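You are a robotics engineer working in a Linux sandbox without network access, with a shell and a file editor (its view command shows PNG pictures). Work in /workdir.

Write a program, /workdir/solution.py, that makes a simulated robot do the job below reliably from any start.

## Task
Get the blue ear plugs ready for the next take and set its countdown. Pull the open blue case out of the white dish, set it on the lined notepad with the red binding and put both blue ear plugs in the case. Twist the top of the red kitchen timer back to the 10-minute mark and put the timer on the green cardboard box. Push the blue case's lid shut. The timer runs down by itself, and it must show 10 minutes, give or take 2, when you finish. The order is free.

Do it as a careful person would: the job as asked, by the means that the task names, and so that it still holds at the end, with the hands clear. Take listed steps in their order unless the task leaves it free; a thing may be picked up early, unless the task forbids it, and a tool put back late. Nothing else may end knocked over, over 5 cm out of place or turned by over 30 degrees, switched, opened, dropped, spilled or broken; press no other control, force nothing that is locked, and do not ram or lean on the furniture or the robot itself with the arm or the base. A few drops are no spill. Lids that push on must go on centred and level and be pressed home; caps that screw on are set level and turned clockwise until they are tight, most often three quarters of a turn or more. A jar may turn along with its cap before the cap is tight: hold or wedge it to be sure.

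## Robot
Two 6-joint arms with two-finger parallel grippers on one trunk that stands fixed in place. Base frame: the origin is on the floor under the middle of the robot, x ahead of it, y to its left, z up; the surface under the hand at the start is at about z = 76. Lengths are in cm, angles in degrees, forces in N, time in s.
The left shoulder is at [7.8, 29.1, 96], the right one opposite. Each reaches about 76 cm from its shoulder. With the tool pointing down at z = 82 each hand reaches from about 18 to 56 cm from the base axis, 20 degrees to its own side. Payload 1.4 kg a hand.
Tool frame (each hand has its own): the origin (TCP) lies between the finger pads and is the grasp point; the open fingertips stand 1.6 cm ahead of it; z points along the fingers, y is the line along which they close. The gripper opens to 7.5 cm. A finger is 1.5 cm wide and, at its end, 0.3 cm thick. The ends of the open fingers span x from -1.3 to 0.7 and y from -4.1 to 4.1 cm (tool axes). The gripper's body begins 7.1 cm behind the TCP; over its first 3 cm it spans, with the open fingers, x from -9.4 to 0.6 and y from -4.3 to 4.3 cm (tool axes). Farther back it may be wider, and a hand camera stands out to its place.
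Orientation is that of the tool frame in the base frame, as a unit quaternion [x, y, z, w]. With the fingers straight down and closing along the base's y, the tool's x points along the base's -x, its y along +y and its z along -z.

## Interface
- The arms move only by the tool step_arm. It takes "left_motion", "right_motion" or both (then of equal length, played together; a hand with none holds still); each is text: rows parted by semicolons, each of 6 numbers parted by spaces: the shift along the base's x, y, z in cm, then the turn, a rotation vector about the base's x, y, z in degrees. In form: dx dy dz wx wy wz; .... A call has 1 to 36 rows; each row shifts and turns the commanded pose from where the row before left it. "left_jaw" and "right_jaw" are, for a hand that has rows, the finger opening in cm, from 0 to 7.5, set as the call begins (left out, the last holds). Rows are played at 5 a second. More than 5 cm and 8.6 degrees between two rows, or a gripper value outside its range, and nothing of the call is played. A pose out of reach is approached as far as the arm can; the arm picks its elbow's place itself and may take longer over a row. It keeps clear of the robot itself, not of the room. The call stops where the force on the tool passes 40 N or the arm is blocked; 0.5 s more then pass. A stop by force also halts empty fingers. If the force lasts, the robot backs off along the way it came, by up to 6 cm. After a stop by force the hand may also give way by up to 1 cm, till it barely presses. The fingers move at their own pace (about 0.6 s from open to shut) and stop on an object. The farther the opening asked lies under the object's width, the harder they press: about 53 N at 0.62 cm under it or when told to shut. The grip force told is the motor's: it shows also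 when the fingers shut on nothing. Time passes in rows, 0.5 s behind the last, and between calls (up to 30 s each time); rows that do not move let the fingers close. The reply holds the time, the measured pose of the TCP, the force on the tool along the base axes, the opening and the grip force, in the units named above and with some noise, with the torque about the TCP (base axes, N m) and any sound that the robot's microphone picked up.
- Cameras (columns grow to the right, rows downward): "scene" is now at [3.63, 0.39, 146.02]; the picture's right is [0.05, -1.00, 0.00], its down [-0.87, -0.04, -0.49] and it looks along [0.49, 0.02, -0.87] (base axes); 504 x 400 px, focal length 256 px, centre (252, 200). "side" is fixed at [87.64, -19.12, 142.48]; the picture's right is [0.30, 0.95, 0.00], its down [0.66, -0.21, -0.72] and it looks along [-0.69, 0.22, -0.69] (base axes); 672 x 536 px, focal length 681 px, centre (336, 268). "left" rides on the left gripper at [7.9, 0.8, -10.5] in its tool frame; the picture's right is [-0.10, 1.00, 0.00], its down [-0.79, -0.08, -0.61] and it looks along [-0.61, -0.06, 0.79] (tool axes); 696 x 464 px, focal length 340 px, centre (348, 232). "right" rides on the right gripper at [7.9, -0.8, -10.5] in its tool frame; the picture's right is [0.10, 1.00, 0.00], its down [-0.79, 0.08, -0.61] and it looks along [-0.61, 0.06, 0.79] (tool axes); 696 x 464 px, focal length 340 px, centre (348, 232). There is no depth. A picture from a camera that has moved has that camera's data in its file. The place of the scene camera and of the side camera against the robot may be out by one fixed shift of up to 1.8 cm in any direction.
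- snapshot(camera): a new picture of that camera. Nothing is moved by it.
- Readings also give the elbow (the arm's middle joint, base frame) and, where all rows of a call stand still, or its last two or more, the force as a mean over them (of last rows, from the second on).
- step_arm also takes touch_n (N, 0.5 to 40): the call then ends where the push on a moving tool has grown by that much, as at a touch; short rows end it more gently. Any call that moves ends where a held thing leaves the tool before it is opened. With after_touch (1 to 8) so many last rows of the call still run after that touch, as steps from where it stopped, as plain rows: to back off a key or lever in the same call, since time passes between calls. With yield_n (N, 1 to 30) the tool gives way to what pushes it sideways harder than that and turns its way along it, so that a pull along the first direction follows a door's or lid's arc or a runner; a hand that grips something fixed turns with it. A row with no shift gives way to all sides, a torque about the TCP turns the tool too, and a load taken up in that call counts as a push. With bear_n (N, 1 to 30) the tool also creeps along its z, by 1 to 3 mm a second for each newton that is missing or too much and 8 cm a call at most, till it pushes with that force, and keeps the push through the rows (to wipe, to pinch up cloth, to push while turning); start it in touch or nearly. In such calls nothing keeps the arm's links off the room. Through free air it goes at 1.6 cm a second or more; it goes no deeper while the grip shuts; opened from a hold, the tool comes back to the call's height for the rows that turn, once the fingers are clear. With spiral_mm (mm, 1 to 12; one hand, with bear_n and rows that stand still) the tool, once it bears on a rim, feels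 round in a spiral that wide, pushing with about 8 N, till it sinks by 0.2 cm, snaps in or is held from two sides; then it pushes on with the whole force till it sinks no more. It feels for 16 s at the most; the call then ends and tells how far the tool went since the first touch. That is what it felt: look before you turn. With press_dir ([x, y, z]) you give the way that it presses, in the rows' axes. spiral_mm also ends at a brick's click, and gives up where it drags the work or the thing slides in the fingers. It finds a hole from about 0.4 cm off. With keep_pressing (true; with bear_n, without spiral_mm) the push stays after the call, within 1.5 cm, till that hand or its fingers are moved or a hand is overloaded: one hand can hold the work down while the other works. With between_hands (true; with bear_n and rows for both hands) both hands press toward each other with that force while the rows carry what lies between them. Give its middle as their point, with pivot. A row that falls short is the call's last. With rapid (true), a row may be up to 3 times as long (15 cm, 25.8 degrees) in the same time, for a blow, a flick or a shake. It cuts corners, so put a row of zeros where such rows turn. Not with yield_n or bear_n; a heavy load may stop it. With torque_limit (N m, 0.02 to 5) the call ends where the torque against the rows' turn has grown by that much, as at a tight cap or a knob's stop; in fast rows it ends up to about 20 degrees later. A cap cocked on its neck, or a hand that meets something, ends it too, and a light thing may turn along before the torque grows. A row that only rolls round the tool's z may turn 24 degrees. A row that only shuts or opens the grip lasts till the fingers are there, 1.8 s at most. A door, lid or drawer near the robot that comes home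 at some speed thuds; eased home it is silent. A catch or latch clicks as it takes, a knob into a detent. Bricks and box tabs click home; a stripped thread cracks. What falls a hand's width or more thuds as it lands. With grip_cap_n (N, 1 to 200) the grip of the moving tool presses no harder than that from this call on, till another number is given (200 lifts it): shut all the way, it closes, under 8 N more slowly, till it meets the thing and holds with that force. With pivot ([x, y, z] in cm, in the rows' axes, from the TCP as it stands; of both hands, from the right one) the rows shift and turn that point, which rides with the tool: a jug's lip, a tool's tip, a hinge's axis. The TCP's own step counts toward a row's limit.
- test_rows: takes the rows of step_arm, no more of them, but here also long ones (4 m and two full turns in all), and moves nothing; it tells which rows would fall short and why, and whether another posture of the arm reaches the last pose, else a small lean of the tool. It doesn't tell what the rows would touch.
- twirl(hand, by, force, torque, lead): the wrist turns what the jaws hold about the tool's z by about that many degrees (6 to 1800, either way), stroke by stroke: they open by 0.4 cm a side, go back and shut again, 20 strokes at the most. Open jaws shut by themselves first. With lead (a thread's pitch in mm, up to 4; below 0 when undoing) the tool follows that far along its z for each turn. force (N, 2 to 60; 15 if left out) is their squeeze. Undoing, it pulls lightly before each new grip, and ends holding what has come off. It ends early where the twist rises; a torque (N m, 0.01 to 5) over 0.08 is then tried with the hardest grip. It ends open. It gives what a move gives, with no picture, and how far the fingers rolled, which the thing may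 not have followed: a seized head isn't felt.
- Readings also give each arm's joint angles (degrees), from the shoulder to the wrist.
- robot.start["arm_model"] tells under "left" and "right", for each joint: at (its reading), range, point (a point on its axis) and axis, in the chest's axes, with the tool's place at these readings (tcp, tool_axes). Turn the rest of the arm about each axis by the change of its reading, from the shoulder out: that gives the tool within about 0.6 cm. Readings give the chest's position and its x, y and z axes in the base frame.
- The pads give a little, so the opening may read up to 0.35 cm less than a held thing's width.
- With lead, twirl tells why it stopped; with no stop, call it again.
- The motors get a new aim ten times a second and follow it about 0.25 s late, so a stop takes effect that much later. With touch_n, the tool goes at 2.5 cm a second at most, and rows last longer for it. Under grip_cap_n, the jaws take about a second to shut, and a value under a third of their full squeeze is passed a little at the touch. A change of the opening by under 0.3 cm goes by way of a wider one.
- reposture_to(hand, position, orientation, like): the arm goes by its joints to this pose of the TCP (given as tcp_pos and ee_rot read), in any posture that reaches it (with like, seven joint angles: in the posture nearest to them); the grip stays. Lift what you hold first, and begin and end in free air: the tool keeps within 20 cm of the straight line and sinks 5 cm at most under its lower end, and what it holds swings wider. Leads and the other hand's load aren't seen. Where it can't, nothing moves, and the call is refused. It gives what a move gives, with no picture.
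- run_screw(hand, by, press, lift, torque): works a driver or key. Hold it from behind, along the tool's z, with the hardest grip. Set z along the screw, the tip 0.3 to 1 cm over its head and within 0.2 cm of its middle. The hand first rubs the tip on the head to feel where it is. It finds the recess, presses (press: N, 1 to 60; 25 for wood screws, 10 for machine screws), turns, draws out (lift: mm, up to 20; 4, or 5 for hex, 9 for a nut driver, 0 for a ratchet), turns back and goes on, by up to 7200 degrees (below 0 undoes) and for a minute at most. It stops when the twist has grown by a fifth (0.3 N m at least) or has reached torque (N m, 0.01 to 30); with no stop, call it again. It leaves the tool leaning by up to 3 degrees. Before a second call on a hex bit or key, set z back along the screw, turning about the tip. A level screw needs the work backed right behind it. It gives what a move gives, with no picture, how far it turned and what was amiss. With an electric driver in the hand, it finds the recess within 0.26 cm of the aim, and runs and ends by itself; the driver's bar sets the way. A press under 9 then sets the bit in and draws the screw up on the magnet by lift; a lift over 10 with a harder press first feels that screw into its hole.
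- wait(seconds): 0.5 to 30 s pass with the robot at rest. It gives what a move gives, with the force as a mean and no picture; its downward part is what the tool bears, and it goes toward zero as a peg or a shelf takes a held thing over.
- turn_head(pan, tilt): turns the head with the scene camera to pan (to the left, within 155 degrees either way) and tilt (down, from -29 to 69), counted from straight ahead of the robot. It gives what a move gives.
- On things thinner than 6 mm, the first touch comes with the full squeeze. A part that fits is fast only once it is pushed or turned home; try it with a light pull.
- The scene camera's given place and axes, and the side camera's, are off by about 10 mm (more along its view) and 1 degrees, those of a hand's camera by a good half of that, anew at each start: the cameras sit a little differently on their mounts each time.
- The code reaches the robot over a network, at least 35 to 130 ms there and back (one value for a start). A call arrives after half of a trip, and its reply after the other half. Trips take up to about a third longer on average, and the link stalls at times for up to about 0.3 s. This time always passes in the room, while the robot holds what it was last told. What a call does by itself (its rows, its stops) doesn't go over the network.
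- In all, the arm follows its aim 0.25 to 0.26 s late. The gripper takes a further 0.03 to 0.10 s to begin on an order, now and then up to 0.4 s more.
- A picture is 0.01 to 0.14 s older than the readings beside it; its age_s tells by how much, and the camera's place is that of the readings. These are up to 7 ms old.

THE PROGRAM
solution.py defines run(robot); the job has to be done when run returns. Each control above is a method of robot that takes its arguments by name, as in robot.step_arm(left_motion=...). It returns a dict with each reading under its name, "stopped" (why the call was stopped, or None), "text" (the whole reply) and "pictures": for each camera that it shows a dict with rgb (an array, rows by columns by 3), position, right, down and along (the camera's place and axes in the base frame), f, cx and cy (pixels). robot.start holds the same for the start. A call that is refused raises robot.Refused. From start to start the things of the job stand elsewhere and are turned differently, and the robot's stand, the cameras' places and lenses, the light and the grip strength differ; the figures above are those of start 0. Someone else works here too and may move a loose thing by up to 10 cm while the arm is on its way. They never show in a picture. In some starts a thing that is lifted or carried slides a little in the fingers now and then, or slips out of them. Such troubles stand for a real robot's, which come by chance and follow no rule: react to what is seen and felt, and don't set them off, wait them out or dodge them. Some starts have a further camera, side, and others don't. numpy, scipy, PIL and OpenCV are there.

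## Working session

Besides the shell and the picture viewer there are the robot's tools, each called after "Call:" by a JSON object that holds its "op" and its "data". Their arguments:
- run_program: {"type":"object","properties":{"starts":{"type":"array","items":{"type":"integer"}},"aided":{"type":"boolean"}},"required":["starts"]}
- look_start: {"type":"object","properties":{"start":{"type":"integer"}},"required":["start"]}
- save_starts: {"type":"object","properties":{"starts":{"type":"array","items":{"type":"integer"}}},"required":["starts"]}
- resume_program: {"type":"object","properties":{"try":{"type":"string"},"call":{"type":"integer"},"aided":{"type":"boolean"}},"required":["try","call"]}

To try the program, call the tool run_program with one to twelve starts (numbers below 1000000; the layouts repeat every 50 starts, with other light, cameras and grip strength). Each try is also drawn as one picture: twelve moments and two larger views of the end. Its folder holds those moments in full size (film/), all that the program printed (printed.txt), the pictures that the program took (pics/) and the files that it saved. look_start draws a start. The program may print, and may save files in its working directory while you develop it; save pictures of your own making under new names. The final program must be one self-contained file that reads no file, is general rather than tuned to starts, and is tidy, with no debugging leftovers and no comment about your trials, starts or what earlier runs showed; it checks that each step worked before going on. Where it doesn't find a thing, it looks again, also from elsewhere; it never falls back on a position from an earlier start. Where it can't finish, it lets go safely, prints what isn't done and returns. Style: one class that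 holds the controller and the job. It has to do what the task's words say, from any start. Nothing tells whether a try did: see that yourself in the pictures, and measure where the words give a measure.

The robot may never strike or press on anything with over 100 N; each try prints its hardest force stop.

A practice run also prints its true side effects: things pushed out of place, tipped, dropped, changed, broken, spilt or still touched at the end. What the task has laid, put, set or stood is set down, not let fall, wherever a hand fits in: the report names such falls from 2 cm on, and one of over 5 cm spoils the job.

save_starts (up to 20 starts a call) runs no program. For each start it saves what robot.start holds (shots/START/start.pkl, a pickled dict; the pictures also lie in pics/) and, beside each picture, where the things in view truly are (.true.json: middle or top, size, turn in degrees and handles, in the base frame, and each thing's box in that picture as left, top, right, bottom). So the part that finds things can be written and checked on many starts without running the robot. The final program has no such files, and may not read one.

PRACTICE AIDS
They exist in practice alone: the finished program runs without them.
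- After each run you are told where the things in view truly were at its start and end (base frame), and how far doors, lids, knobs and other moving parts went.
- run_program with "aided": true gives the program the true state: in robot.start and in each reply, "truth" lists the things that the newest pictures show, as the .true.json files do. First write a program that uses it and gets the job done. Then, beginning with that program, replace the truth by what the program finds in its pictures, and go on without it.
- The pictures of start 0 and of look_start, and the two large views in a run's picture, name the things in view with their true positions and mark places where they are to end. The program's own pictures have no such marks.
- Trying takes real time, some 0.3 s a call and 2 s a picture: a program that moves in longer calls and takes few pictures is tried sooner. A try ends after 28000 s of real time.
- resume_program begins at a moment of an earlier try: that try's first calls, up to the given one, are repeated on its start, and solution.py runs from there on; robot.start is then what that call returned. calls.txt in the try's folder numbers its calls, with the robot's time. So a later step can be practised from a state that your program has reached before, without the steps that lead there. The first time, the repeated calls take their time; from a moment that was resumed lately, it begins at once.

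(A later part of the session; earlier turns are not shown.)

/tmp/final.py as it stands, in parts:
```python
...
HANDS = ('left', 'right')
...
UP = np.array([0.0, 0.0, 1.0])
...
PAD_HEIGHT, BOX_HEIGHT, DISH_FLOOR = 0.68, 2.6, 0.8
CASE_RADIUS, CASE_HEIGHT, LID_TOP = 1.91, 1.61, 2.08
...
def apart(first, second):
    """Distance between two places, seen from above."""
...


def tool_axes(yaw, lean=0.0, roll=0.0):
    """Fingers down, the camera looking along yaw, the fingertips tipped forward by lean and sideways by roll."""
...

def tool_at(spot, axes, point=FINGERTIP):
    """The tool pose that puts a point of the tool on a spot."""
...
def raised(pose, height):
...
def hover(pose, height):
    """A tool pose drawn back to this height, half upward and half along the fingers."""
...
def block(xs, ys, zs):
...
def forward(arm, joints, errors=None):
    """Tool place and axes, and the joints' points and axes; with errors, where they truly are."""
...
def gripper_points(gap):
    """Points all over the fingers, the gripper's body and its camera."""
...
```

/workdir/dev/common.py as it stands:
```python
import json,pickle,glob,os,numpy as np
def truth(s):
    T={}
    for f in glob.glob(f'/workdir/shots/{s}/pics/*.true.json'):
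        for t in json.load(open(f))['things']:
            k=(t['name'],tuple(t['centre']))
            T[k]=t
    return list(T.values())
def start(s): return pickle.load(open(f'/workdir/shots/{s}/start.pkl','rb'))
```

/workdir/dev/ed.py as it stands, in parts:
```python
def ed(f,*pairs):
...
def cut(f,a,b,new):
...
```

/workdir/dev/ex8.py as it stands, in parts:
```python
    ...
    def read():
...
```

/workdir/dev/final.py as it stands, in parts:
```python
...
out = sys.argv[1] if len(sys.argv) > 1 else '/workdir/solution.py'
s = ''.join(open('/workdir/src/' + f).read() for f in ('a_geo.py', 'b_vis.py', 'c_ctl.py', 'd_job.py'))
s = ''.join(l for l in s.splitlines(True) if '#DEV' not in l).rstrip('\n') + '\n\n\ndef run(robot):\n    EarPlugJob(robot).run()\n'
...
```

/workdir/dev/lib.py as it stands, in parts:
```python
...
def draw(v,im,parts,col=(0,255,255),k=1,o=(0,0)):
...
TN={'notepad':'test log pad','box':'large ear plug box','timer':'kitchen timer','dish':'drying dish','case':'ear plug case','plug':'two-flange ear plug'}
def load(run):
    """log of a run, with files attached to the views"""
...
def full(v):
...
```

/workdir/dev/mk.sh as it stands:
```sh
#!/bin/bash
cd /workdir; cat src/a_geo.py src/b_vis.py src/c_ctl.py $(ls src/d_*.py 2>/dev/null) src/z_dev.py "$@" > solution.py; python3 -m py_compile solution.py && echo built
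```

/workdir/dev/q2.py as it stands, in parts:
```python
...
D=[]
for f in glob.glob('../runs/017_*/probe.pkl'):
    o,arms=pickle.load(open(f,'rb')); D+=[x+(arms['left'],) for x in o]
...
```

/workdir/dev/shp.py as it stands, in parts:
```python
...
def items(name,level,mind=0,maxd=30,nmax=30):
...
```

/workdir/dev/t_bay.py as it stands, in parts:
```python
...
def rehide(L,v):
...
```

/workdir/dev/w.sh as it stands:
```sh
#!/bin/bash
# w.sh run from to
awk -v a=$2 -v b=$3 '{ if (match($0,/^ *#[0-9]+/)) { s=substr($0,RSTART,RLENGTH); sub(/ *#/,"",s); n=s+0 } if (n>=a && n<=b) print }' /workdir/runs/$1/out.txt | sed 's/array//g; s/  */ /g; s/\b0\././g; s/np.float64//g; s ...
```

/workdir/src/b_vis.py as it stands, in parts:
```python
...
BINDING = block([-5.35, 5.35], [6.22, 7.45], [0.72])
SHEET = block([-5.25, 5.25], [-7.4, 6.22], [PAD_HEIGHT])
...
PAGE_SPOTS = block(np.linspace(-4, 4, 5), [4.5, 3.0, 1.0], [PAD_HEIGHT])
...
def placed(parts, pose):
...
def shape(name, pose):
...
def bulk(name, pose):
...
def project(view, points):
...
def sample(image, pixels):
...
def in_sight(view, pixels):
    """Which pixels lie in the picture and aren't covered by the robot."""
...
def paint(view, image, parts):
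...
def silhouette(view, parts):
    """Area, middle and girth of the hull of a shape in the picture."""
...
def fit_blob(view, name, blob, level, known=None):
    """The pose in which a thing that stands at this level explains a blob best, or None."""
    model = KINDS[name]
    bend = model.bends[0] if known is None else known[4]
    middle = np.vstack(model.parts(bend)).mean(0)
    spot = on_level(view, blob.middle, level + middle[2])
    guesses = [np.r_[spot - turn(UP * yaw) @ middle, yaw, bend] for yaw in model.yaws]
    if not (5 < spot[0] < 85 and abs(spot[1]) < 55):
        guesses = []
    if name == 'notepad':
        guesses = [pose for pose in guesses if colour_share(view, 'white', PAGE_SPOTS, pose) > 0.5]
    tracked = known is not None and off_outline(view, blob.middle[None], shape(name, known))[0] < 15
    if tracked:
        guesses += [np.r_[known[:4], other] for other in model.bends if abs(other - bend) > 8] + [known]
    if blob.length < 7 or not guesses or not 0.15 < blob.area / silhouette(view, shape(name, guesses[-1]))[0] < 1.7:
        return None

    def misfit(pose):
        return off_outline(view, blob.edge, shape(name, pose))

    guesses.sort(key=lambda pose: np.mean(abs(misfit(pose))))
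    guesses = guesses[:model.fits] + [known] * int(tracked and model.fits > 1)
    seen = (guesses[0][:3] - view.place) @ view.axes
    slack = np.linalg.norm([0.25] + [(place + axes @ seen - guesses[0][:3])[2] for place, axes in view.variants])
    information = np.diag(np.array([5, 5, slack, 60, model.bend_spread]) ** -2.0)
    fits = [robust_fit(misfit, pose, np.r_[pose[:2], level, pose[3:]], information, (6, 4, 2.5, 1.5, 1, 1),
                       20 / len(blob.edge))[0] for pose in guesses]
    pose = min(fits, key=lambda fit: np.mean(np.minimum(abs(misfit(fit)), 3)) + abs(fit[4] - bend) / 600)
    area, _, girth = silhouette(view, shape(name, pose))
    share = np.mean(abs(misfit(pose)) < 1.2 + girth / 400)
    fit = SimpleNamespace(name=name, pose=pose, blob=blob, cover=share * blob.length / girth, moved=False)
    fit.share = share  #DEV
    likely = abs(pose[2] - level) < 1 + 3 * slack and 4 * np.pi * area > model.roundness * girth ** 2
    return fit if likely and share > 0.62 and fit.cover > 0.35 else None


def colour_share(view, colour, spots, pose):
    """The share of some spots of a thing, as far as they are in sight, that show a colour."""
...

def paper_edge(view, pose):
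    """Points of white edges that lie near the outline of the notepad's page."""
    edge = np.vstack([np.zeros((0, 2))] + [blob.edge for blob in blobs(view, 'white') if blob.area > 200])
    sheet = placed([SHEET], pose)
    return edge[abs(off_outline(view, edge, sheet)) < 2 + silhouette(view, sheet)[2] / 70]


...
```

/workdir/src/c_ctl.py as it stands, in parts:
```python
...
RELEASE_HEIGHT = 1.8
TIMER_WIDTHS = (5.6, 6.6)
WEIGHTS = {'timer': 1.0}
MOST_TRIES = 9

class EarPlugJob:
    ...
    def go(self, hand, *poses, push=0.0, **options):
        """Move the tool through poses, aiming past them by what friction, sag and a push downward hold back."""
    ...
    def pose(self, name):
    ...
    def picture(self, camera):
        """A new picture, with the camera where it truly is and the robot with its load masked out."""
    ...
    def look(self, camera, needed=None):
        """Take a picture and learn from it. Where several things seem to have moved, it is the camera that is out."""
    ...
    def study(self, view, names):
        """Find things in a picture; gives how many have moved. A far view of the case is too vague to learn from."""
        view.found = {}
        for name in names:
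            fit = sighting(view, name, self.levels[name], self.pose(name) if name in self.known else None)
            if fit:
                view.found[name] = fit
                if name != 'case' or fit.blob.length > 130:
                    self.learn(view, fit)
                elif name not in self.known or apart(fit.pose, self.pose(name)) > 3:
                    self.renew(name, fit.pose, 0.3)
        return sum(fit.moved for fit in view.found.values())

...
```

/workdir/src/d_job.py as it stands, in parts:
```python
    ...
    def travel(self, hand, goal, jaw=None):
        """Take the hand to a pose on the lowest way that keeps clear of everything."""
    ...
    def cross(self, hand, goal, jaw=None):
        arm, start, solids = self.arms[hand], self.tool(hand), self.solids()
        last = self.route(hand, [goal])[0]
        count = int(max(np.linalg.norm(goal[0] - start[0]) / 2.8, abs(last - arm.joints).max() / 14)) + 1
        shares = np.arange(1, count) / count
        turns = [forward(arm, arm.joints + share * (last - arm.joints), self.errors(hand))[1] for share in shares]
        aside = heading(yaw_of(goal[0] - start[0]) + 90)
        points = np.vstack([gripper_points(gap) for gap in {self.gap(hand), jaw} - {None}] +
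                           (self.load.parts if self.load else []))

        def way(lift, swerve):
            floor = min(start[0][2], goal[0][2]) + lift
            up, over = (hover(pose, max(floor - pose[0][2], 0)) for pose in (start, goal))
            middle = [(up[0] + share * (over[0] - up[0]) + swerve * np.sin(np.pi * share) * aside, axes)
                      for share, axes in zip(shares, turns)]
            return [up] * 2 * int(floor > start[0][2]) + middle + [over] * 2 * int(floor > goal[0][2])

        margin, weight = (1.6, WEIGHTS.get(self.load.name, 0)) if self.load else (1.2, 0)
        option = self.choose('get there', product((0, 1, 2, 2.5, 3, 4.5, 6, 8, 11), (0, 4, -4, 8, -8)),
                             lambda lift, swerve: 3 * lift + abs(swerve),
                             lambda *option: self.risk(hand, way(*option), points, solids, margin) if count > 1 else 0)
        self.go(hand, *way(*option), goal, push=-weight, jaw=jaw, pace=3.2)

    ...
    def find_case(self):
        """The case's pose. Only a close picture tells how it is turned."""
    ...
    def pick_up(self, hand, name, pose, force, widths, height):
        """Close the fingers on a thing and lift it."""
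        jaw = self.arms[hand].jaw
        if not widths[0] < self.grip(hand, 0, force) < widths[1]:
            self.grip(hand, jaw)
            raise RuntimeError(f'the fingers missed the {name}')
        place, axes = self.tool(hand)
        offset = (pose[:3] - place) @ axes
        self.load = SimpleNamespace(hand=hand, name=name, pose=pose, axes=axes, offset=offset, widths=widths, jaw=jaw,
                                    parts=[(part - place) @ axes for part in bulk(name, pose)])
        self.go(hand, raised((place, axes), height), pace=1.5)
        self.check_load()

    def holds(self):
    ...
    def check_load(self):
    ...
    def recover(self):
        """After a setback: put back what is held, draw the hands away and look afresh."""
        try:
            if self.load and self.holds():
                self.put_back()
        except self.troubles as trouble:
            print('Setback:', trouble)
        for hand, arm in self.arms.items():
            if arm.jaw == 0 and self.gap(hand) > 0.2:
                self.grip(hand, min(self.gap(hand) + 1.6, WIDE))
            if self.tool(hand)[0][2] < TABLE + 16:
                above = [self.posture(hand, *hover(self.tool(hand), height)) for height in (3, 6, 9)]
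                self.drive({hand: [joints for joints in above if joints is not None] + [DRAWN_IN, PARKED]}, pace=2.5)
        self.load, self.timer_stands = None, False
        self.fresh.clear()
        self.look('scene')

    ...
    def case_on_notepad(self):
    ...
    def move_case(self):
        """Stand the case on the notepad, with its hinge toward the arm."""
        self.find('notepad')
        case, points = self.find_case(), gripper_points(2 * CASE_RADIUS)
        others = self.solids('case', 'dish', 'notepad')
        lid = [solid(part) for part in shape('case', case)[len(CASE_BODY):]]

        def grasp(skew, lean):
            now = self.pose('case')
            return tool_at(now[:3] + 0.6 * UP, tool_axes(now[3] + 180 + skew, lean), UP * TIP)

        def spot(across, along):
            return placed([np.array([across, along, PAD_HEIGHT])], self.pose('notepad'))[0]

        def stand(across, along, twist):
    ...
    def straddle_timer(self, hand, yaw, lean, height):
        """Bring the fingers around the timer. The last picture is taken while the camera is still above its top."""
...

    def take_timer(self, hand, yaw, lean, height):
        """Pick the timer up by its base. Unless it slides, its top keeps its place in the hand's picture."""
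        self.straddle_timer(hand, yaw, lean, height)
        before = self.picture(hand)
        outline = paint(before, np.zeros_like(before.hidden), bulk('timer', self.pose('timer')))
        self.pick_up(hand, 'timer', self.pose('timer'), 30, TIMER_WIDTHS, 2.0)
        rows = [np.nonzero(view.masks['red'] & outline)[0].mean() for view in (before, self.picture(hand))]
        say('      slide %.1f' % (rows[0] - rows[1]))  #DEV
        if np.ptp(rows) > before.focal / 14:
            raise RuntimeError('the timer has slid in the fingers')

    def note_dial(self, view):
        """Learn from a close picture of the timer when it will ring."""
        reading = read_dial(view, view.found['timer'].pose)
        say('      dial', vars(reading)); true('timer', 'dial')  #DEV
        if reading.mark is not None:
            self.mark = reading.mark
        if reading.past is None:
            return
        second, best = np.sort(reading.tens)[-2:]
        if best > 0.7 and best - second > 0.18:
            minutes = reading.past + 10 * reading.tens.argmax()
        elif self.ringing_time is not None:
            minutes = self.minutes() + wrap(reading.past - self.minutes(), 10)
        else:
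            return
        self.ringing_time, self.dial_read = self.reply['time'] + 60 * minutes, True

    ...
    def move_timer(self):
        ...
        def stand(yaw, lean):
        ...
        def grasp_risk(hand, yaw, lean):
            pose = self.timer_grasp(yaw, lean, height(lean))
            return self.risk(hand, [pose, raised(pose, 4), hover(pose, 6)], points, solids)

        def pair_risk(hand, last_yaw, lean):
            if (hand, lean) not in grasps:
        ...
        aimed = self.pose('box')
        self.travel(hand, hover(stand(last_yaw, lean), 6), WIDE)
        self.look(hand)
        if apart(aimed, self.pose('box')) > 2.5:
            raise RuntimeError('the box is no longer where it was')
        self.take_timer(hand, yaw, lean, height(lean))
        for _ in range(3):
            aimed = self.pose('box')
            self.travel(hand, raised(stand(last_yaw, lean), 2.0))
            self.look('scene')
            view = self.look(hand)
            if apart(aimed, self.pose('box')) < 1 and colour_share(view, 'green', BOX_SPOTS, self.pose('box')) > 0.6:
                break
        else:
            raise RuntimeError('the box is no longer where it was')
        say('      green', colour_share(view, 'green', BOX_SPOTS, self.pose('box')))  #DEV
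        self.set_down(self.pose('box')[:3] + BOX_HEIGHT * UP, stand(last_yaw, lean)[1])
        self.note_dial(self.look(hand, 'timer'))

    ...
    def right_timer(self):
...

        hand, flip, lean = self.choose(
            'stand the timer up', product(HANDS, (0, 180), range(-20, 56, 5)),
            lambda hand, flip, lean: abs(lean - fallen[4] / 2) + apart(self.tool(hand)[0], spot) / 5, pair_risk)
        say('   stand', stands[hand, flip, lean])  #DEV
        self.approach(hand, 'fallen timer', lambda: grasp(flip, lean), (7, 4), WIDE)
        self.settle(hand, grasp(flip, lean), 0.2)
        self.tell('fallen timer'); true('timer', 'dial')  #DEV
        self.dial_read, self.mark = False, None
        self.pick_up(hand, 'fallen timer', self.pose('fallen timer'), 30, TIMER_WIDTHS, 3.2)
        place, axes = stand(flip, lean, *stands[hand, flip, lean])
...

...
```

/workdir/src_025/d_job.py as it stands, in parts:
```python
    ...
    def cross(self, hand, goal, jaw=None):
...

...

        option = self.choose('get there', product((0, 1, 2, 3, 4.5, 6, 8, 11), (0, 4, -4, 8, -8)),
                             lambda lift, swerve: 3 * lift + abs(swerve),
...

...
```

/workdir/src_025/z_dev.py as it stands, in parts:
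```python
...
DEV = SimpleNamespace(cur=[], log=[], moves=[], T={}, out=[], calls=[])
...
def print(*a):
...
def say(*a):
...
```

```bash
cd /workdir/dev && python3 - <<'EOF'
from lib import *
L=load('029_start324')
for i in list(range(148,166))+list(range(181,187)):
    c=L['calls'][i]; r=c[2]
    if c[0]=='step_arm': print(i,[(t['name'][:4],t['centre'],t.get('yaw'),t.get('tilt'),t.get('now')) for t in r.get('truth',[]) if t['name'] in('kitchen timer','dial')],r.get('heard'))
a=L['arms']['right']; e=L['state'][L['slots']['right']]
idx=[i for i,c in enumerate(L['calls']) if c[0]=='step_arm' and 'right_motion' in c[1]]
M=dict(zip(idx,[m for m in L['moves'] if m[0]=='right']))
for k in (151,184): print(k,[forward(a,j,e)[0][[0,2]].round(1).tolist() for j in M[k][2]])
print(L['calls'][151][2]['text'][:600])
ims=[cv2.resize(cv2.imread(L['by'][n].file),None,fx=.5,fy=.5) for n in (146,150,153)]
cv2.imwrite('/tmp/held.png',np.hstack(ims))
EOF
grep -h "left the tool" /workdir/runs/0[12]*/out.txt | grep '^#' | cut -c1-130
```

```text
148 [('dial', [41.0, -10.0, 80.8], None, None, 61.2), ('kitc', [41.0, -10.0, 77.7], -90.0, 0, None)] None
149 [('dial', [40.5, -10.3, 82.1], None, None, 61.2), ('kitc', [40.4, -10.4, 79.1], -90.0, 2, None)] None
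151 [('dial', [59.6, -6.8, 82.3], None, None, 60.2), ('kitc', [59.6, -6.7, 79.3], -76.0, 2, None)] None
154 [('dial', [59.5, -6.8, 81.9], None, None, 60.1), ('kitc', [59.5, -6.8, 78.9], -76.0, 2, None)] None
157 [('dial', [59.4, -6.8, 81.9], None, None, 60.0), ('kitc', [59.5, -6.8, 78.8], -77.0, 2, None)] None
160 [('dial', [40.9, -10.2, 80.8], None, None, 55.6), ('kitc', [40.9, -10.1, 77.7], -91.0, 1, None)] None
161 [('dial', [42.3, -9.5, 80.8], None, None, 36.0), ('kitc', [42.3, -9.5, 77.8], -111.0, 1, None)] None
162 [('dial', [43.5, -8.9, 80.8], None, None, 16.2), ('kitc', [43.5, -8.8, 77.8], -131.0, 1, None)] None
163 [('dial', [43.5, -8.9, 80.8], None, None, 16.0), ('kitc', [43.5, -8.8, 77.8], -130.0, 1, None)] None
164 [('dial', [43.5, -8.9, 80.8], None, None, 16.0), ('kitc', [43.5, -8.9, 77.7], -130.0, 0, None)] None
165 [('dial', [43.5, -8.9, 80.8], None, None, 15.8), ('kitc', [43.5, -8.9, 77.7], -130.0, 0, None)] None
181 [('dial', [43.5, -8.9, 80.8], None, None, 13.3), ('kitc', [43.5, -8.9, 77.7], -130.0, 0, None)] None
182 [('dial', [42.9, -9.3, 81.7], None, None, 13.3), ('kitc', [42.8, -9.4, 78.6], -130.0, 2, None)] None
184 [('dial', [47.2, -9.1, 80.8], None, None, 11.4), ('kitc', [47.2, -9.1, 77.7], -131.0, 0, None)] None
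185 [('dial', [47.2, -9.1, 80.8], None, None, 11.3), ('kitc', [47.2, -9.1, 77.7], -131.0, 0, None)] None
186 [('dial', [47.2, -9.1, 80.8], None, None, 11.2), ('kitc', [47.2, -9.1, 77.7], -131.0, 0, None)] None
151 [[40.9, 82.4], [39.7, 83.5], [39.7, 83.5], [42.3, 83.7], [44.8, 83.9], [47.4, 84.0], [50.0, 84.2], [52.6, 84.4], [55.1, 84.6], [57.7, 84.8], [60.4, 84.5]]
184 [[43.1, 82.2], [42.0, 82.0], [42.0, 82.0], [44.7, 82.3], [47.3, 82.6], [49.9, 82.9], [52.6, 83.2], [55.2, 83.6], [57.8, 83.9], [60.5, 84.2], [63.1, 84.6], [65.8, 84.5]]
time: 174.5
left_tcp_pos: [26.43, 48.35, 102.06]
left_ee_rot: [0.271, 0.952, 0.108, 0.093]
left_force: [-0.5, -1.4, -1.5]
left_wrist_torque: [0.08, -0.01, 0.03]
left_finger_gap: 7.5
left_grip_force: 0.1
left_joint angles: [-33.6, -10.5, 0.0, 106.0, 68.1, 90.0, -65.4]
left_elbow: [3.71, 28.41, 122.0]
right_tcp_pos: [59.86, -7.41, 83.83]
right_ee_rot: [-0.162, 0.95, 0.061, 0.258]
right_force: [-2.5, 0.2, 0.0]
right_wrist_torque: [-0.02, 0.04, -0.07]
right_finger_gap: 6.04
right_grip_force: 29.6
right_joint angles: [22.4, 59.7, 0.0, 49.9, 39.7, 89.7, 3.1]
right_elbow: [28.89, -20.5, 109.3]
right 
#152 t=231.9 r [ 47.99 -14.81  83.63] y-9 l1 e [0. 0. 0.] F [3.7, 1.8, 0.7] gap 3.67 0.0 stopped in row 1 (right hand): the held t
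#143 t=176.4 r [ 54.75 -25.34  84.23] y0 l10 e [0.3  0.33 0.06] F [12.1, 0.7, -0.6] gap 3.15 0.1 stopped in row 9 (right hand): th
#140 t=174.4 r [ 61.11 -14.23  83.68] y10 l38 e [-0.06 -0.02  0.17] F [-6.9, -3.0, -1.6] gap 3.14 0.1 stopped in row 8 (right hand
#150 t=181.2 r [ 58.09 -20.18  84.24] y10 l22 e [-0.02  0.12  0.23] F [8.9, 1.1, 0.8] gap 2.71 0.1 stopped in row 8 (right hand): 
#135 t=165.1 r [ 55.94 -12.01  83.99] y20 l18 e [ 0.04  0.09 -0.06] F [2.3, 0.1, 1.6] gap 2.26 0.3 stopped in row 9 (right hand): 
#184 t=216.1 r [58.51 -8.33 84.14] y16 l46 e [-0.04 -0.13  0.11] F [6.5, 2.4, -0.2] gap 2.46 0.1 stopped in row 10 (right hand): t
```

View /tmp/held.png

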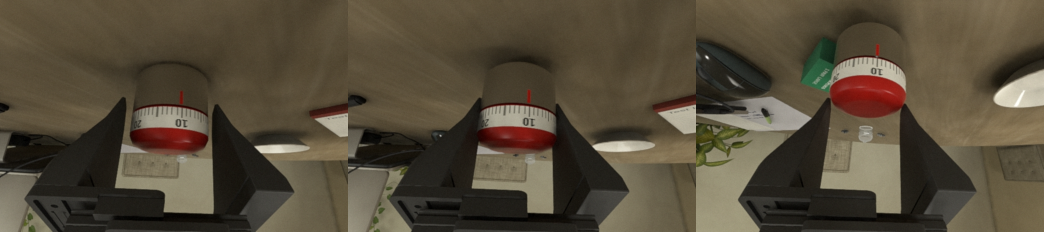

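```bash
cd /workdir/dev && cat > t_w.py <<'EOF'
from lib import *
STIFFNESS = np.array([115.0, 115.0, 115.0, 30.0, 20.0, 20.0])
rows=[]
for d in [d for p in sys.argv[1:] for d in sorted(glob.glob('/workdir/runs/'+p))]:
    L=pickle.load(open(d+'/log.pkl','rb')); o=[]
    for i,c in enumerate(L['calls']):
        r=c[2]
        for h in HANDS:
            if c[0]=='step_arm' and h+'_motion' in c[1] and 5.6<r[h+'_finger_gap']<6.6:
                t=[t for t in r.get('truth',[]) if t['name']=='kitchen timer']
                R=Rotation.from_quat(r[h+'_ee_rot']).as_matrix()
                if t and t[0]['centre'][2]>77.9: o.append('x%.0f l%.0f: %.1f'%(t[0]['centre'][0],np.degrees(np.arcsin(-R[2,0])),t[0]['centre'][2]-77.7))
    print(d[-12:],' | '.join(o))
EOF
python3 t_w.py '029*' '025*'
```

```text
029_start303 x40 l41: 1.3 | x66 l41: 4.3 | x66 l41: 2.7 | x66 l43: 2.6 | x66 l43: 2.6
029_start307 x65 l49: 4.0 | x64 l49: 2.7 | x65 l50: 2.6 | x65 l50: 2.6
029_start310 x40 l14: 1.3 | x58 l16: 4.5 | x57 l15: 3.0 | x57 l15: 2.6 | x57 l15: 2.7
029_start312 x45 l19: 1.0 | x57 l21: 4.3 | x57 l20: 2.9 | x57 l21: 2.7 | x57 l21: 2.7
029_start313 x52 l34: 0.4 | x65 l35: 4.2 | x65 l35: 2.7 | x65 l36: 2.6 | x65 l37: 2.6
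029_start322 x36 l11: 1.4 | x51 l13: 4.4 | x51 l12: 3.1 | x51 l12: 2.6 | x51 l12: 2.6
029_start324 x40 l29: 1.4 | x60 l31: 1.6 | x60 l31: 1.2 | x60 l31: 1.1 | x43 l41: 0.9 | x46 l41: 0.9 | x66 l42: 3.6 | x66 l43: 2.9 | x66 l45: 2.8 | x66 l45: 2.8
029_start326 x35 l22: 1.4 | x57 l23: 5.0 | x56 l22: 3.0 | x57 l23: 2.6 | x57 l23: 2.6
029_start334 x45 l29: 1.1 | x62 l30: 4.5 | x61 l30: 3.1 | x62 l31: 2.6 | x62 l31: 2.6
029_start338 x45 l17: 1.0 | x59 l18: 4.4 | x59 l18: 3.2 | x59 l18: 2.7 | x59 l19: 2.7
025_start200 x40 l11: 1.4 | x44 l11: 4.2 | x44 l10: 3.2 | x45 l11: 2.6 | x45 l11: 2.6
025_start201 x40 l26: 1.3 | x58 l26: 3.2 | x58 l26: 2.7 | x59 l28: 2.6 | x59 l28: 2.6
025_start202 x41 l11: 1.5 | x51 l11: 4.0 | x51 l11: 3.1 | x51 l11: 2.6 | x51 l11: 2.6
025_start203 x40 l41: 1.1 | x65 l41: 3.5 | x66 l41: 2.8 | x66 l43: 2.6 | x66 l43: 2.6
025_start204 x45 l42: 1.1 | x69 l43: 3.5 | x69 l44: 3.0 | x70 l45: 2.6 | x70 l45: 2.6
025_start205 x48 l11: 1.1 | x55 l12: 4.3 | x55 l12: 3.4 | x55 l12: 2.6 | x55 l12: 2.7
025_start206 x40 l27: 1.2 | x58 l27: 3.7 | x58 l28: 2.9 | x59 l28: 2.6 | x59 l28: 2.6
025_start207 x64 l48: 3.4 | x65 l49: 2.6 | x65 l50: 2.6 | x65 l50: 2.6
025_start208 x36 l11: 1.7 | x54 l11: 4.4 | x54 l12: 3.3 | x54 l12: 2.8 | x54 l12: 2.8
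025_start209 x45 l23: 1.1 | x60 l23: 3.5 | x60 l23: 2.6 | x60 l24: 2.6 | x60 l24: 2.6
025_start210 x38 l15: 1.6 | x57 l15: 4.1 | x57 l15: 3.4 | x57 l15: 2.6 | x57 l15: 2.7
025_start211 x45 l23: 1.0 | x59 l22: 3.6 | x59 l22: 2.7 | x60 l24: 2.6 | x60 l24: 2.6
```

```bash
cd /workdir/dev && python3 - <<'EOF'
from ed import *
cut('d_job.py','    def take_timer','    def note_dial','''    def take_timer(self, hand, yaw, lean, height):
        """Take the timer by its base and lift it straight up to the height at which it clears the box."""
        self.straddle_timer(hand, yaw, lean, height)
        view = self.picture(hand)
        self.pick_up(hand, 'timer', self.pose('timer'), 30, TIMER_WIDTHS, CARRY_HEIGHT)
        self.load.view, self.load.slide = view, 0.0
        if self.has_slid():
            raise RuntimeError('the timer has slid in the fingers')

    def has_slid(self):
        """Whether the held timer has slid down, as its top's place in the hand's picture tells. It is allowed for."""
        load = self.load
        outline = paint(load.view, np.zeros_like(load.view.hidden), bulk('timer', load.pose))
        rows = [np.nonzero(view.masks['red'] & outline)[0].mean() for view in (load.view, self.picture(load.hand))]
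        slide = 13.5 * (rows[0] - rows[1]) / load.view.focal - load.slide
        say('      slide %.1f' % slide)  #DEV
        if slide > 0.9:
            shift = slide * UP @ load.axes
            load.slide += slide
            load.offset, load.parts = load.offset - shift, [part - shift for part in load.parts]
            self.forget_dial()
        return slide > 0.9

    def forget_dial(self):
        self.dial_read, self.ringing_time, self.mark = False, None, None

''')
ed('d_job.py',
'''        self.go(hand, raised((place, axes), height), pace=1.5)
''','''        self.go(hand, *[raised((place, axes), share * height) for share in (0.5, 1)], push=-self.load.weight, pace=1.5)
''',
'''                                    parts=[(part - place) @ axes for part in bulk(name, pose)])
''','''                                    parts=[(part - place) @ axes for part in bulk(name, pose)],
                                    weight=TIMER_WEIGHT * ('timer' in name))
''',
'''        margin, weight = (1.6, WEIGHTS.get(self.load.name, 0)) if self.load else (1.2, 0)
''','''        margin, weight = (1.6, self.load.weight) if self.load else (1.2, 0)
''',
'''(0, 1, 2, 2.5, 3, 4.5''','''(0, 1, 2, 3, 4.5''',
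'''            self.travel(hand, raised(stand(last_yaw, lean), 2.0))
            self.look('scene')
''','''            self.travel(hand, tool_at(aimed[:3] + CARRY_HEIGHT * UP, tool_axes(last_yaw, lean), self.load.offset))
            self.check_load()
            if self.has_slid():
                continue
            self.look('scene')
''',
'''BOX_HEIGHT * UP, stand(last_yaw, lean)[1])''','''BOX_HEIGHT * UP, tool_axes(last_yaw, lean))''',
'''        self.dial_read, self.mark = False, None
''','''        self.forget_dial()
''',
'''        try:
            if self.load and self.holds():
''','''        if self.load:
            self.forget_dial()
        try:
            if self.load and self.holds():
''',
'''[pose, raised(pose, 4), hover(pose, 6)], points, solids)

        def pair_risk(hand, last_yaw''','''[pose, raised(pose, CARRY_HEIGHT), hover(pose, 6)], points, solids)

        def pair_risk(hand, last_yaw''')
ed('c_ctl.py','''TIMER_WIDTHS = (5.6, 6.6)
WEIGHTS = {'timer': 1.0}
''','''TIMER_WIDTHS, TIMER_WEIGHT = (5.6, 6.6), 1.4
CARRY_HEIGHT = BOX_HEIGHT + 1.9
''')
EOF
cd ..; dev/mk.sh; grep -n "Setback" -B22 -A14 runs/029_start303/out.txt | grep -v settle | cut -c1-200
```

```text
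built
170-   choose swing the lid ('right', 0, 35, np.float64(47.163928184803595)) 2
171-   choose get there (0, 0) 0
172-#100 t=120.0 r [36.23  4.11 84.79] y-34 l35 e [-0.07 -0.32 -0.6 ] F [5.3, 9.4, -0.3] gap 5.41 0.0  
173-   #101 look right box(1) tim(0) dis(5) cas(0) not(2) plugs [] 0.5s
174-#102 t=122.4 r [37.22  3.64 81.09] y-34 l35 e [-0.11  0.38  0.71] F [-0.9, -0.6, 2.8] gap 5.41 0.1  
176-#103 t=123.2 r [37.18  3.62 80.93] y-34 l35 e [-0.1   0.2   0.31] F [-0.5, 2.3, 1.5] gap 5.41 0.0  
178-   #104 look right tim(-1) cas(4) !not(222) not(-1) plugs [] 0.5s
179-#105 t=124.6 r [37.09  3.82 80.96] y-33 l35 e [-0.18  0.14 -0.03] F [-2.1, -1.5, 0.1] gap 5.41 0.0  
180-#106 t=126.6 r [37.07  3.6  80.88] y-34 l35 e [-0.2  -0.08 -0.11] F [-0.8, -0.5, 0.4] gap 3.71 15.2  
181-#107 t=128.9 r [38.87  2.17 80.89] y-34 l-12 e [-0.12 -0.01  0.37] F [-7.3, -5.0, 0.7] gap 3.71 15.3  
182-      TRUE case [39.9, 1.5, 77.7] -124.0 6  | lid [39.6, 1.7, 80.1]   38.7
183-#108 t=129.7 r [38.91  2.14 80.93] y-34 l-12 e [-0.09  0.04  0.05] F [-0.9, -0.6, 0.4] gap 3.71 14.9  
184-#109 t=130.7 r [38.92  2.14 80.92] y-34 l-12 e [-0.08  0.04  0.04] F [-1.1, -1.6, 0.8] gap 5.41 0.1  
185-#110 t=132.2 r [39.28  1.66 84.72] y-34 l-12 e [-0.3  -0.18 -0.8 ] F [-1.5, -0.3, -3.0] gap 5.41 0.0  
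186-   #111 look right tim(1) dis(1) cas(-0) plugs [] 0.4s
187-      EST case [ 39.54   1.82  76.7  146.73  41.05]
188-      TRUE case [39.9, 1.5, 77.5] -124.0 0  | lid [39.4, 1.8, 79.9]   38.9 | plugs [40.0, 1.0, 77.4] -21.0 19  | plugs [40.2, 2.2, 77.4] -28.0 19 
189-STEP move_case
190-   choose grasp the case ('left', 0, 10) 83
191-   choose set the case down None None
192:PRINT Setback: there is no way to set the case down
193-#112 t=143.0 r [ 26.23 -47.54 102.46] y30 l7 e [-0.03  0.09  0.03] F [-1.8, 2.7, -3.0] gap 5.41 0.0  
194-   #113 look scene box(-1) tim(-1) dis(-0) plugs [] 0.2s
195-STEP move_case
196-   #114 look scene box(-1) tim(-1) dis(-0) plugs [] 0.1s
197-#115 t=145.5 l [26.31 20.89 99.19] y-10 l13 e [-0.17  0.   -0.03] F [3.5, -0.8, 2.0] gap 5.42 0.1  
198-   choose get there (0, 0) 0
199-#116 t=147.0 l [23.93 16.16 91.97] y-30 l0 e [-0.02  0.14  0.27] F [-0.9, 0.9, 1.2] gap 7.5 0.0  
200-   #117 look scene box(-1) tim(-1) plugs [] 0.2s
201-   #118 look left !not(1121) not(-2) plugs [] 0.3s
202-   choose grasp the case ('left', 0, 10) 83
203-   choose set the case down (0, 0, 0) 0
204-   choose get there (0, 0) 0
205-#119 t=153.5 l [39.    2.1  85.89] y-33 l10 e [ 0.08 -0.19  0.3 ] F [-3.8, 4.8, -0.7] gap 5.41 0.0  
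206-   #120 look left dis(-0) cas(1) not(-10) plugs [] 0.4s
```

```bash
cd /workdir/dev && grep -H -o "#[0-9]* look.*![a-z]*([0-9]*)" ../runs/0{19,20,21,22,24,25,29}*/out.txt | grep -v '!tim\|!box' | sed 's/..\/runs\///; s/\/out.txt//' | cut -c1-120; python3 - <<'EOF'
from lib import *
L=load('029_start303'); v=L['by'][104]; im=cv2.imread(v.file)
for n,f in v.found.items(): draw(v,im,shape(n,f.pose)); print(n,f.pose,f.cover,f.share)
cv2.imwrite('/tmp/a.png',im)
EOF
```

```text
019_start1:#84 look right box(2) dis(1) cas(5) !not(31)
019_start10:#72 look left cas(4) !not(45)
019_start10:#84 look left cas(3) !not(26)
019_start5:#84 look left box(0) dis(0) !cas(26)
019_start6:#84 look left dis(1) !cas(28)
020_start11:#63 look left tim(2) dis(2) !cas(30)
020_start14:#55 look left box(0) tim(1) dis(2) !cas(66)
020_start14:#80 look left box(3) tim(1) dis(1) !cas(57)
020_start17:#111 look left dis(2) !cas(26)
020_start19:#61 look left !not(245)
020_start19:#69 look left tim(1) dis(1) cas(5) !not(706)
020_start19:#79 look left box(0) tim(0) dis(0) !cas(59)
020_start28:#57 look left dis(3) cas(18) !not(60)
020_start28:#72 look left tim(1) !cas(30)
020_start28:#84 look left dis(2) !cas(50)
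020_start28:#86 look left box(2) dis(3) !cas(393)
020_start28:#92 look left tim(6) !dis(165)
020_start28:#99 look left !dis(2268)
020_start3:#55 look left tim(4) dis(0) !cas(52)
021_start22:#53 look left tim(2) dis(2) !cas(36)
021_start23:#8 look left box(1) tim(2) dis(1) !not(54)
021_start23:#81 look left box(1) tim(1) dis(1) !cas(68)
021_start23:#141 look right box(1) dis(2) !not(35)
021_start23:#151 look left box(2) tim(-0) dis(2) cas(-0) !not(37)
021_start24:#56 look left tim(3) dis(1) !cas(56)
021_start25:#42 look left tim(1) dis(2) !cas(63)
021_start25:#65 look right tim(1) dis(2) !cas(41)
021_start25:#75 look right box(1) tim(1) dis(2) !cas(56)
021_start25:#89 look right tim(0) dis(4) !cas(45)
021_start29:#25 look left tim(2) !not(30)
021_start30:#79 look right tim(-0) dis(0) !cas(29)
021_start31:#60 look left dis(4) !cas(43)
021_start31:#84 look left dis(0) !cas(44)
021_start33:#55 look right tim(0) dis(0) !cas(50)
021_start33:#79 look right tim(2) dis(2) !cas(53)
021_start34:#58 look left tim(4) dis(3) !cas(43)
021_start35:#56 look left tim(1) dis(3) !cas(69)
021_start35:#87 look left dis(4) !cas(43)
022_start37:#61 look left cas(17) !not(27)
022_start37:#71 look left tim(1) dis(4) cas(6) !not(73)
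022_start37:#99 look left !dis(120)
022_start37:#106 look left !dis(610)
022_start51:#58 look left box(1) tim(2) dis(1) !cas(60)
022_start55:#83 look left box(0) tim(0) dis(0) !cas(29)
022_start66:#58 look left box(5) dis(2) !cas(66)
022_start67:#58 look left box(0) dis(1) !cas(32)
022_start72:#54 look left tim(2) dis(1) !cas(42)
022_start72:#79 look right tim(3) dis(4) !cas(60)
022_start75:#70 look right tim(1) dis(1) !cas(133)
022_start75:#80 look right tim(0) dis(2) !cas(48)
022_start82:#84 look left dis(-0) !cas(32)
022_start89:#55 look left box(4) dis(0) !cas(37)
024_start126:#87 look left dis(3) !cas(40)
024_start13:#82 look left box(2) dis(2) !cas(28)
024_start139:#54 look left box(2) dis(0) !cas(39)
024_start29:#27 look scene box(0) tim(-1) !dis(51)
024_start29:#33 look left tim(5) !dis(229)
024_start29:#84 look left tim(0) dis(6) !cas(32)
024_start75:#80 look right tim(2) dis(1) !cas(37)
024_start75:#85 look right box(2) !dis(104)
024_start75:#92 look right !dis(468)
024_start76:#52 look left dis(0) !cas(36)
025_start200:#54 look left !cas(31)
025_start202:#55 look right tim(0) dis(0) !cas(51)
025_start203:#79 look left dis(2) !cas(32)
025_start204:#26 look scene box(-0) tim(-1) !dis(60)
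025_start204:#32 look left box(0) tim(0) !dis(492)
025_start205:#78 look left dis(-0) !cas(42)
025_start205:#82 look left box(7) tim(4) !dis(110)
025_start205:#102 look left !dis(555)
025_start206:#83 look left dis(0) !cas(63)
025_start207:#55 look right box(1) dis(1) cas(23) !not(46)
025_start207:#78 look right box(0) dis(0) !cas(47)
025_start209:#82 look right box(0) dis(1) !cas(64)
025_start210:#77 look left tim(2) !cas(43)
025_start211:#58 look left tim(4) dis(1) !cas(40)
029_start303:#82 look left tim(1) dis(2) !cas(71)
029_start303:#92 look right box(1) cas(1) !not(178)
029_start303:#99 look right dis(2) cas(0) !not(236)
029_start303:#104 look right tim(-1) cas(4) !not(222)
029_start303:#118 look left !not(1121)
029_start310:#54 look left !cas(32)
029_start310:#77 look left cas(13) !not(65)
029_start312:#80 look left box(3) !cas(67)
029_start324:#57 look left tim(4) dis(1) !cas(47)
029_start326:#80 look right !cas(45)
029_start334:#82 look left tim(1) dis(2) !cas(32)
029_start338:#84 look left box(1) tim(0) dis(6) !cas(25)
timer [40.66 -9.37 75.96 19.3   0.  ] 0.3964624654707765 0.7209302325581395
case [ 39.5    1.97  76.69 146.32  81.  ] 0.8657461245517379 0.9159663865546218
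notepad [ 47.96 -23.89  76.03  30.63   0.  ] 0.5574890998130437 0.7938144329896907
```

View /tmp/a.png

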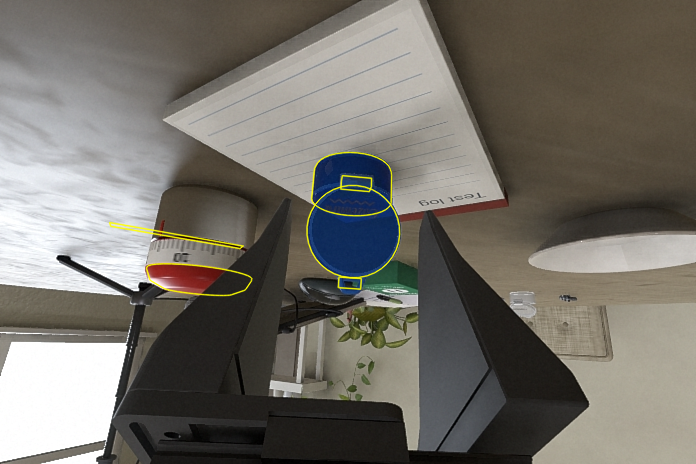

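```bash
cd /workdir/dev && cat > t_false.py <<'EOF'
from lib import *
from multiprocessing import Pool
def one(d):
    try: L=pickle.load(open(d+'/log.pkl','rb'))
    except Exception: return []
    o=[]; seen=set()
    for v in L['views']:
        for n,f in getattr(v,'found',{}).items():
            if n in TN and TN[n] in v.truth:
                o.append((n,round(apart(f.pose,v.truth[TN[n]]['centre']),1),d.split('/')[-1],v.n,v.camera,round(f.cover,2),round(f.share,2),f.blob.length,n not in seen,f.pose[:2].round()))
                seen.add(n)
    return o
if __name__=='__main__':
    r=sum(Pool(2).map(one,[d for p in sys.argv[1:] for d in sorted(glob.glob('/workdir/runs/'+p))]),[])
    for n in ('notepad','dish','box','timer','case'):
        q=[x for x in r if x[0]==n]; t=[x for x in q if x[1]<7]
        print(n,len(q),'true cover',np.percentile([x[5] for x in t],[1,5,25,50]),'share',np.percentile([x[6] for x in t],[1,5,25,50]),'| first cover',np.percentile([x[5] for x in t if x[8]],[1,5,25,50]),'| scene',np.percentile([x[5] for x in t if x[4]=='scene'],[1,5,25,50]))
        for x in [x for x in q if x[1]>=7][:24]: print('   ',*x[1:])
EOF
python3 t_false.py '019*' '02[012459]*'
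```

```text
notepad 2001 true cover [0.36 0.4  0.56 0.74] share [0.67 0.85 0.98 1.  ] | first cover [0.47 0.68 0.88 0.94] | scene [0.62 0.7  0.79 0.83]
    30.8 019_start28 265 right 0.53 0.73 179 False [68. -3.]
    40.2 019_start4 91 right 0.4 0.81 54 False [ 51. -41.]
    7.4 019_start7 4 left 0.39 0.91 86 True [32. 19.]
    13.7 020_start17 33 left 0.91 1.0 281 False [ 32. -16.]
    36.4 020_start19 61 left 0.36 0.76 139 False [ 46. -32.]
    7.4 020_start7 4 left 0.4 0.92 86 True [32. 19.]
    14.1 022_start67 86 right 0.74 1.0 196 False [ 32. -17.]
    14.3 024_start139 24 left 0.41 0.96 185 False [ 37. -11.]
    29.6 029_start303 92 right 0.39 0.72 137 False [ 48. -26.]
    27.4 029_start303 104 right 0.56 0.79 193 False [ 48. -24.]
dish 2244 true cover [0.36 0.39 0.54 0.68] share [0.63 0.65 0.79 1.  ] | first cover [0.36 0.42 0.75 0.89] | scene [0.48 0.56 0.71 0.82]
    57.5 019_start28 89 left 0.54 0.74 138 False [ 60. -49.]
    17.4 019_start4 26 scene 0.37 0.64 61 False [43. -1.]
    56.5 020_start28 92 left 0.47 0.8 123 False [ 59. -47.]
    38.7 022_start37 99 left 0.52 0.76 91 False [ 83. -18.]
    14.9 024_start29 27 scene 0.4 0.67 51 False [45.  1.]
    40.7 024_start75 85 right 0.48 0.8 75 False [ 78. -20.]
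    17.7 025_start204 26 scene 0.36 0.65 54 False [43. -1.]
    62.0 025_start205 82 left 0.44 0.74 68 False [ 67. -52.]
box 1787 true cover [0.35 0.38 0.5  0.64] share [0.63 0.65 0.76 0.92] | first cover [0.4  0.44 0.62 0.81] | scene [0.36 0.38 0.56 0.76]
    15.0 019_start10 4 left 0.53 0.91 98 True [ 67. -33.]
timer 2013 true cover [0.36 0.41 0.61 0.86] share [0.63 0.65 0.86 1.  ] | first cover [0.38 0.47 0.71 0.81] | scene [0.8  0.83 0.86 0.88]
case 2496 true cover [0.37 0.53 0.76 0.86] share [0.71 0.88 0.95 0.99] | first cover [0.47 0.57 0.8  0.86] | scene [0.47 0.56 0.64 0.7 ]
```

```bash
cd /workdir/dev && python3 - <<'EOF'
from lib import *
ims=[]
for r,n in (('020_start17',33),('022_start67',86),('024_start139',24)):
    L=load(r); v=full(L['by'][n]); im=cv2.imread(v.file)
    f=v.found['notepad']; im[v.masks['white']]=im[v.masks['white']]*[1,.8,1]; draw(v,im,placed([SHEET],f.pose))
    ims.append(cv2.resize(im,None,fx=.6,fy=.6))
cv2.imwrite('/tmp/a.png',np.hstack(ims))
EOF
cd ..; dev/w.sh 024_start139 23 33 150
```

```text
#23 t=28.2 l [37.28 4.09 80.93] y-39 l20 F [2.0 -2.7 .1] gap 3.8 9.9 
 #24 look left box(2) dis(3) not(17) plugs [] .3s
#25 t=29.6 l [36.94 3.94 79.59] y-40 l20 F [-2.3 2.2 2.3] gap 3.8 10.1 
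#26 t=30.8 l [37.18 3.72 78.64] y-40 l20 F [-.9 1.1 5.2] gap 3.8 10.2 
#27 t=31.6 l [37.19 3.74 78.73] y-40 l21 F [-1.2 .9 1.8] gap 3.8 10.1 
#28 t=32.6 l [37.22 3.77 78.72] y-40 l21 F [-.6 .4 .1] gap 5.4 .0 
#29 t=34.1 l [36.37 4.53 84.59] y-40 l21 F [2.9 -.7 -1.6] gap 5.4 .1 
 #30 look left box(0) dis(0) cas(1) not(-7) plugs [] .4s
STEP pack_plug
 choose take a close look ('left' 0 0 9) 29
#31 t=36.3 l [25.16 4.35 86.49] y-53 l0 F [-2.7 3.8 -.3] gap 7.5 .1 
 #32 look left dis(1) not(-17) plugs [([24.9 3.9]) ([19.5 5.8])] .5s
 plug [24.94 3.85 75.96 227.76 -4.23]
 choose take a plug to the case ('left' 180 0 0) 3
 berth (0 0 0)
#33 t=40.4 l [24.7 3.63 82.11] y48 l-0 F [3.1 -3.6 -.3] gap 2.65 .1 
```

View /tmp/a.png

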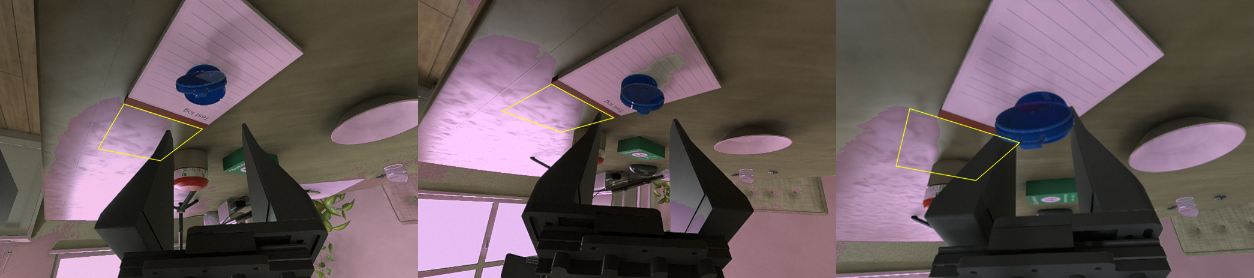

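```bash
cd /workdir/dev && python3 - <<'EOF'
from ed import *
ed('b_vis.py','''def paper_edge(view, pose):''','''def page_contrast(view, pose):
    """The share of the page's long edges along which it is brighter than the table beside it."""
    inner, outer = (project(view, placed([block([-x, x], np.linspace(-5, 5.5, 8), [PAD_HEIGHT])], pose)[0])
                    for x in (4.2, 6.6))
    brighter = sample(view.rgb[..., 0], inner) > 1.2 * sample(view.rgb[..., 0], outer)
    seen = in_sight(view, inner) & in_sight(view, outer)
    return (brighter & seen).sum() / (seen.sum() + 2)


def paper_edge(view, pose):''')
EOF
cat > t_page.py <<'EOF'
from lib import *
from multiprocessing import Pool
exec(open('t_bay.py').read().split('def one')[0])
def one(d):
    L=load(d); o=[]
    for i,v in enumerate(L['views']):
        f=getattr(v,'found',{}).get('notepad')
        if not f: continue
        e=apart(f.pose,v.truth[TN['notepad']]['centre'])
        if e<3 and i>6 and i%6: continue
        w=rehide(L,full(v)); p=f.pose; q=np.r_[placed([np.array([0,13.67,0])],p)[0],p[3]+180,0]
        o.append((round(e,1),round(page_contrast(w,p),2),round(page_contrast(w,q),2),round(colour_share(w,'white',PAGE_SPOTS,p),2),round(colour_share(w,'white',PAGE_SPOTS,q),2),d[-12:],v.n,v.camera,round(f.cover,2)))
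    return o
if __name__=='__main__':
    r=sum(Pool(2).map(one,[d for p in sys.argv[1:] for d in sorted(glob.glob('/workdir/runs/'+p))]),[])
    t=[x for x in r if x[0]<3]; print(len(t),np.percentile([x[1] for x in t],[1,5,25,50]),np.percentile([x[2] for x in t],[50,95,99,100]))
    for x in r:
        if x[0]>=3: print('F',*x)
    for x in sorted(t,key=lambda x:x[1]+x[3]-x[2]-x[4])[:12]: print('T',*x)
EOF
python3 t_page.py '019*' '02[012459]*'
```

```text
558 [0.   0.55 0.8  0.87] [0.   0.29 0.48 0.67]
F 3.9 0.8 0.0 1.0 0.0 /019_start10 4 left 0.94
F 30.8 0.3 0.27 0.52 0.0 /019_start28 265 right 0.53
F 3.4 0.0 0.1 0.75 0.0 s/019_start3 26 left 0.39
F 3.5 0.0 0.0 0.62 0.0 /019_start39 33 left 0.51
F 40.2 0.11 0.0 0.47 0.25 s/019_start4 91 right 0.4
F 7.4 0.0 0.0 0.4 0.0 s/019_start7 4 left 0.39
F 3.6 0.11 0.06 0.8 0.0 s/019_start9 6 right 0.48
F 13.7 0.08 0.88 0.75 0.73 /020_start17 33 left 0.91
F 36.4 0.0 0.0 0.84 0.29 /020_start19 61 left 0.36
F 3.5 0.0 0.1 0.75 0.0 s/020_start3 25 left 0.39
F 7.4 0.0 0.0 0.4 0.0 s/020_start7 4 left 0.4
F 4.0 0.0 0.0 0.7 0.0 /021_start22 22 left 0.44
F 3.2 0.0 0.0 0.79 0.0 /021_start31 109 left 0.37
F 14.1 0.23 0.72 0.71 0.69 /022_start67 86 right 0.74
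F 4.4 0.0 0.0 0.67 0.08 /022_start72 22 left 0.44
F 4.4 0.0 0.17 0.36 0.0 /022_start82 110 right 0.41
F 14.3 0.0 0.0 0.29 0.67 024_start139 24 left 0.41
F 3.3 0.29 0.0 0.69 0.0 /024_start20 65 right 0.35
F 3.8 0.0 0.1 0.74 0.0 025_start203 26 left 0.37
F 3.0 0.0 0.14 0.53 0.0 025_start203 93 right 0.63
F 3.6 0.0 0.1 0.7 0.0 029_start303 25 left 0.4
F 29.6 0.0 0.0 0.89 0.4 029_start303 92 right 0.39
F 3.3 0.12 0.2 0.53 0.0 029_start303 101 right 0.56
F 27.4 0.0 0.0 0.38 0.2 029_start303 104 right 0.56
F 3.6 0.2 0.4 0.67 0.25 029_start322 23 left 0.43
F 3.0 0.0 0.0 0.5 0.0 029_start334 26 left 0.38
T 0.6 0.33 0.44 0.0 0.0 /021_start23 13 left 0.71
T 2.7 0.0 0.14 0.67 0.55 /021_start23 34 left 0.43
T 0.5 0.0 0.0 0.0 0.0 s/019_start3 13 left 0.65
T 0.6 0.0 0.0 0.0 0.0 s/020_start3 13 left 0.65
T 2.7 0.07 0.28 0.53 0.0 029_start334 96 left 0.55
T 1.0 0.33 0.0 0.0 0.0 025_start203 13 left 0.55
T 0.5 0.4 0.0 0.0 0.0 /020_start11 38 left 0.67
T 1.1 0.5 0.06 0.0 0.0 /022_start82 8 left 0.37
T 2.9 0.06 0.4 0.79 0.0 /021_start23 4 left 0.43
T 2.7 0.06 0.0 0.4 0.0 s/019_start3 4 left 0.89
T 2.7 0.06 0.0 0.4 0.0 s/020_start3 4 left 0.89
T 2.0 0.0 0.2 0.67 0.0 /021_start36 34 left 0.48
```

```bash
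cd /workdir/dev && python3 - <<'EOF'
from ed import *
ed('b_vis.py','''    area, _, girth = silhouette(view, shape(name, pose))
    share''','''    if name == 'notepad':
        flipped = np.r_[placed([BINDING.mean(0) * [2, 2, 0]], pose)[0], pose[3] + 180, pose[4]]
        pose = max(pose, flipped, key=lambda side: page_contrast(view, side))
        if page_contrast(view, pose) < 0.45:
            return None
    area, _, girth = silhouette(view, shape(name, pose))
    share''')
ed('c_ctl.py','''        """Find things in a picture; gives how many have moved. A far view of the case is too vague to learn from."""
''','''        """Find things in a picture; gives how many have moved.

        A poor fit far from where a thing has just been seen is passed over, and a far view of the case is too vague
        to learn from.
        """
''','''            if fit:
                view.found[name] = fit
''','''            if fit and (fit.cover > 0.6 or name not in self.fresh or apart(fit.pose, self.pose(name)) < 12):
                view.found[name] = fit
''')
ed('d_job.py','''        case, points = self.find_case(), gripper_points(2 * CASE_RADIUS)
''','''        case, points = self.find_case(), gripper_points(2 * CASE_RADIUS)
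        if self.case_on_notepad():
            return
''')
EOF
cd ..; dev/mk.sh; python3 dev/final.py /tmp/final.py
```

```text
built
unused ['_', '__init__']
undefined []
unused attrs [] []
long [] lines 1608
```

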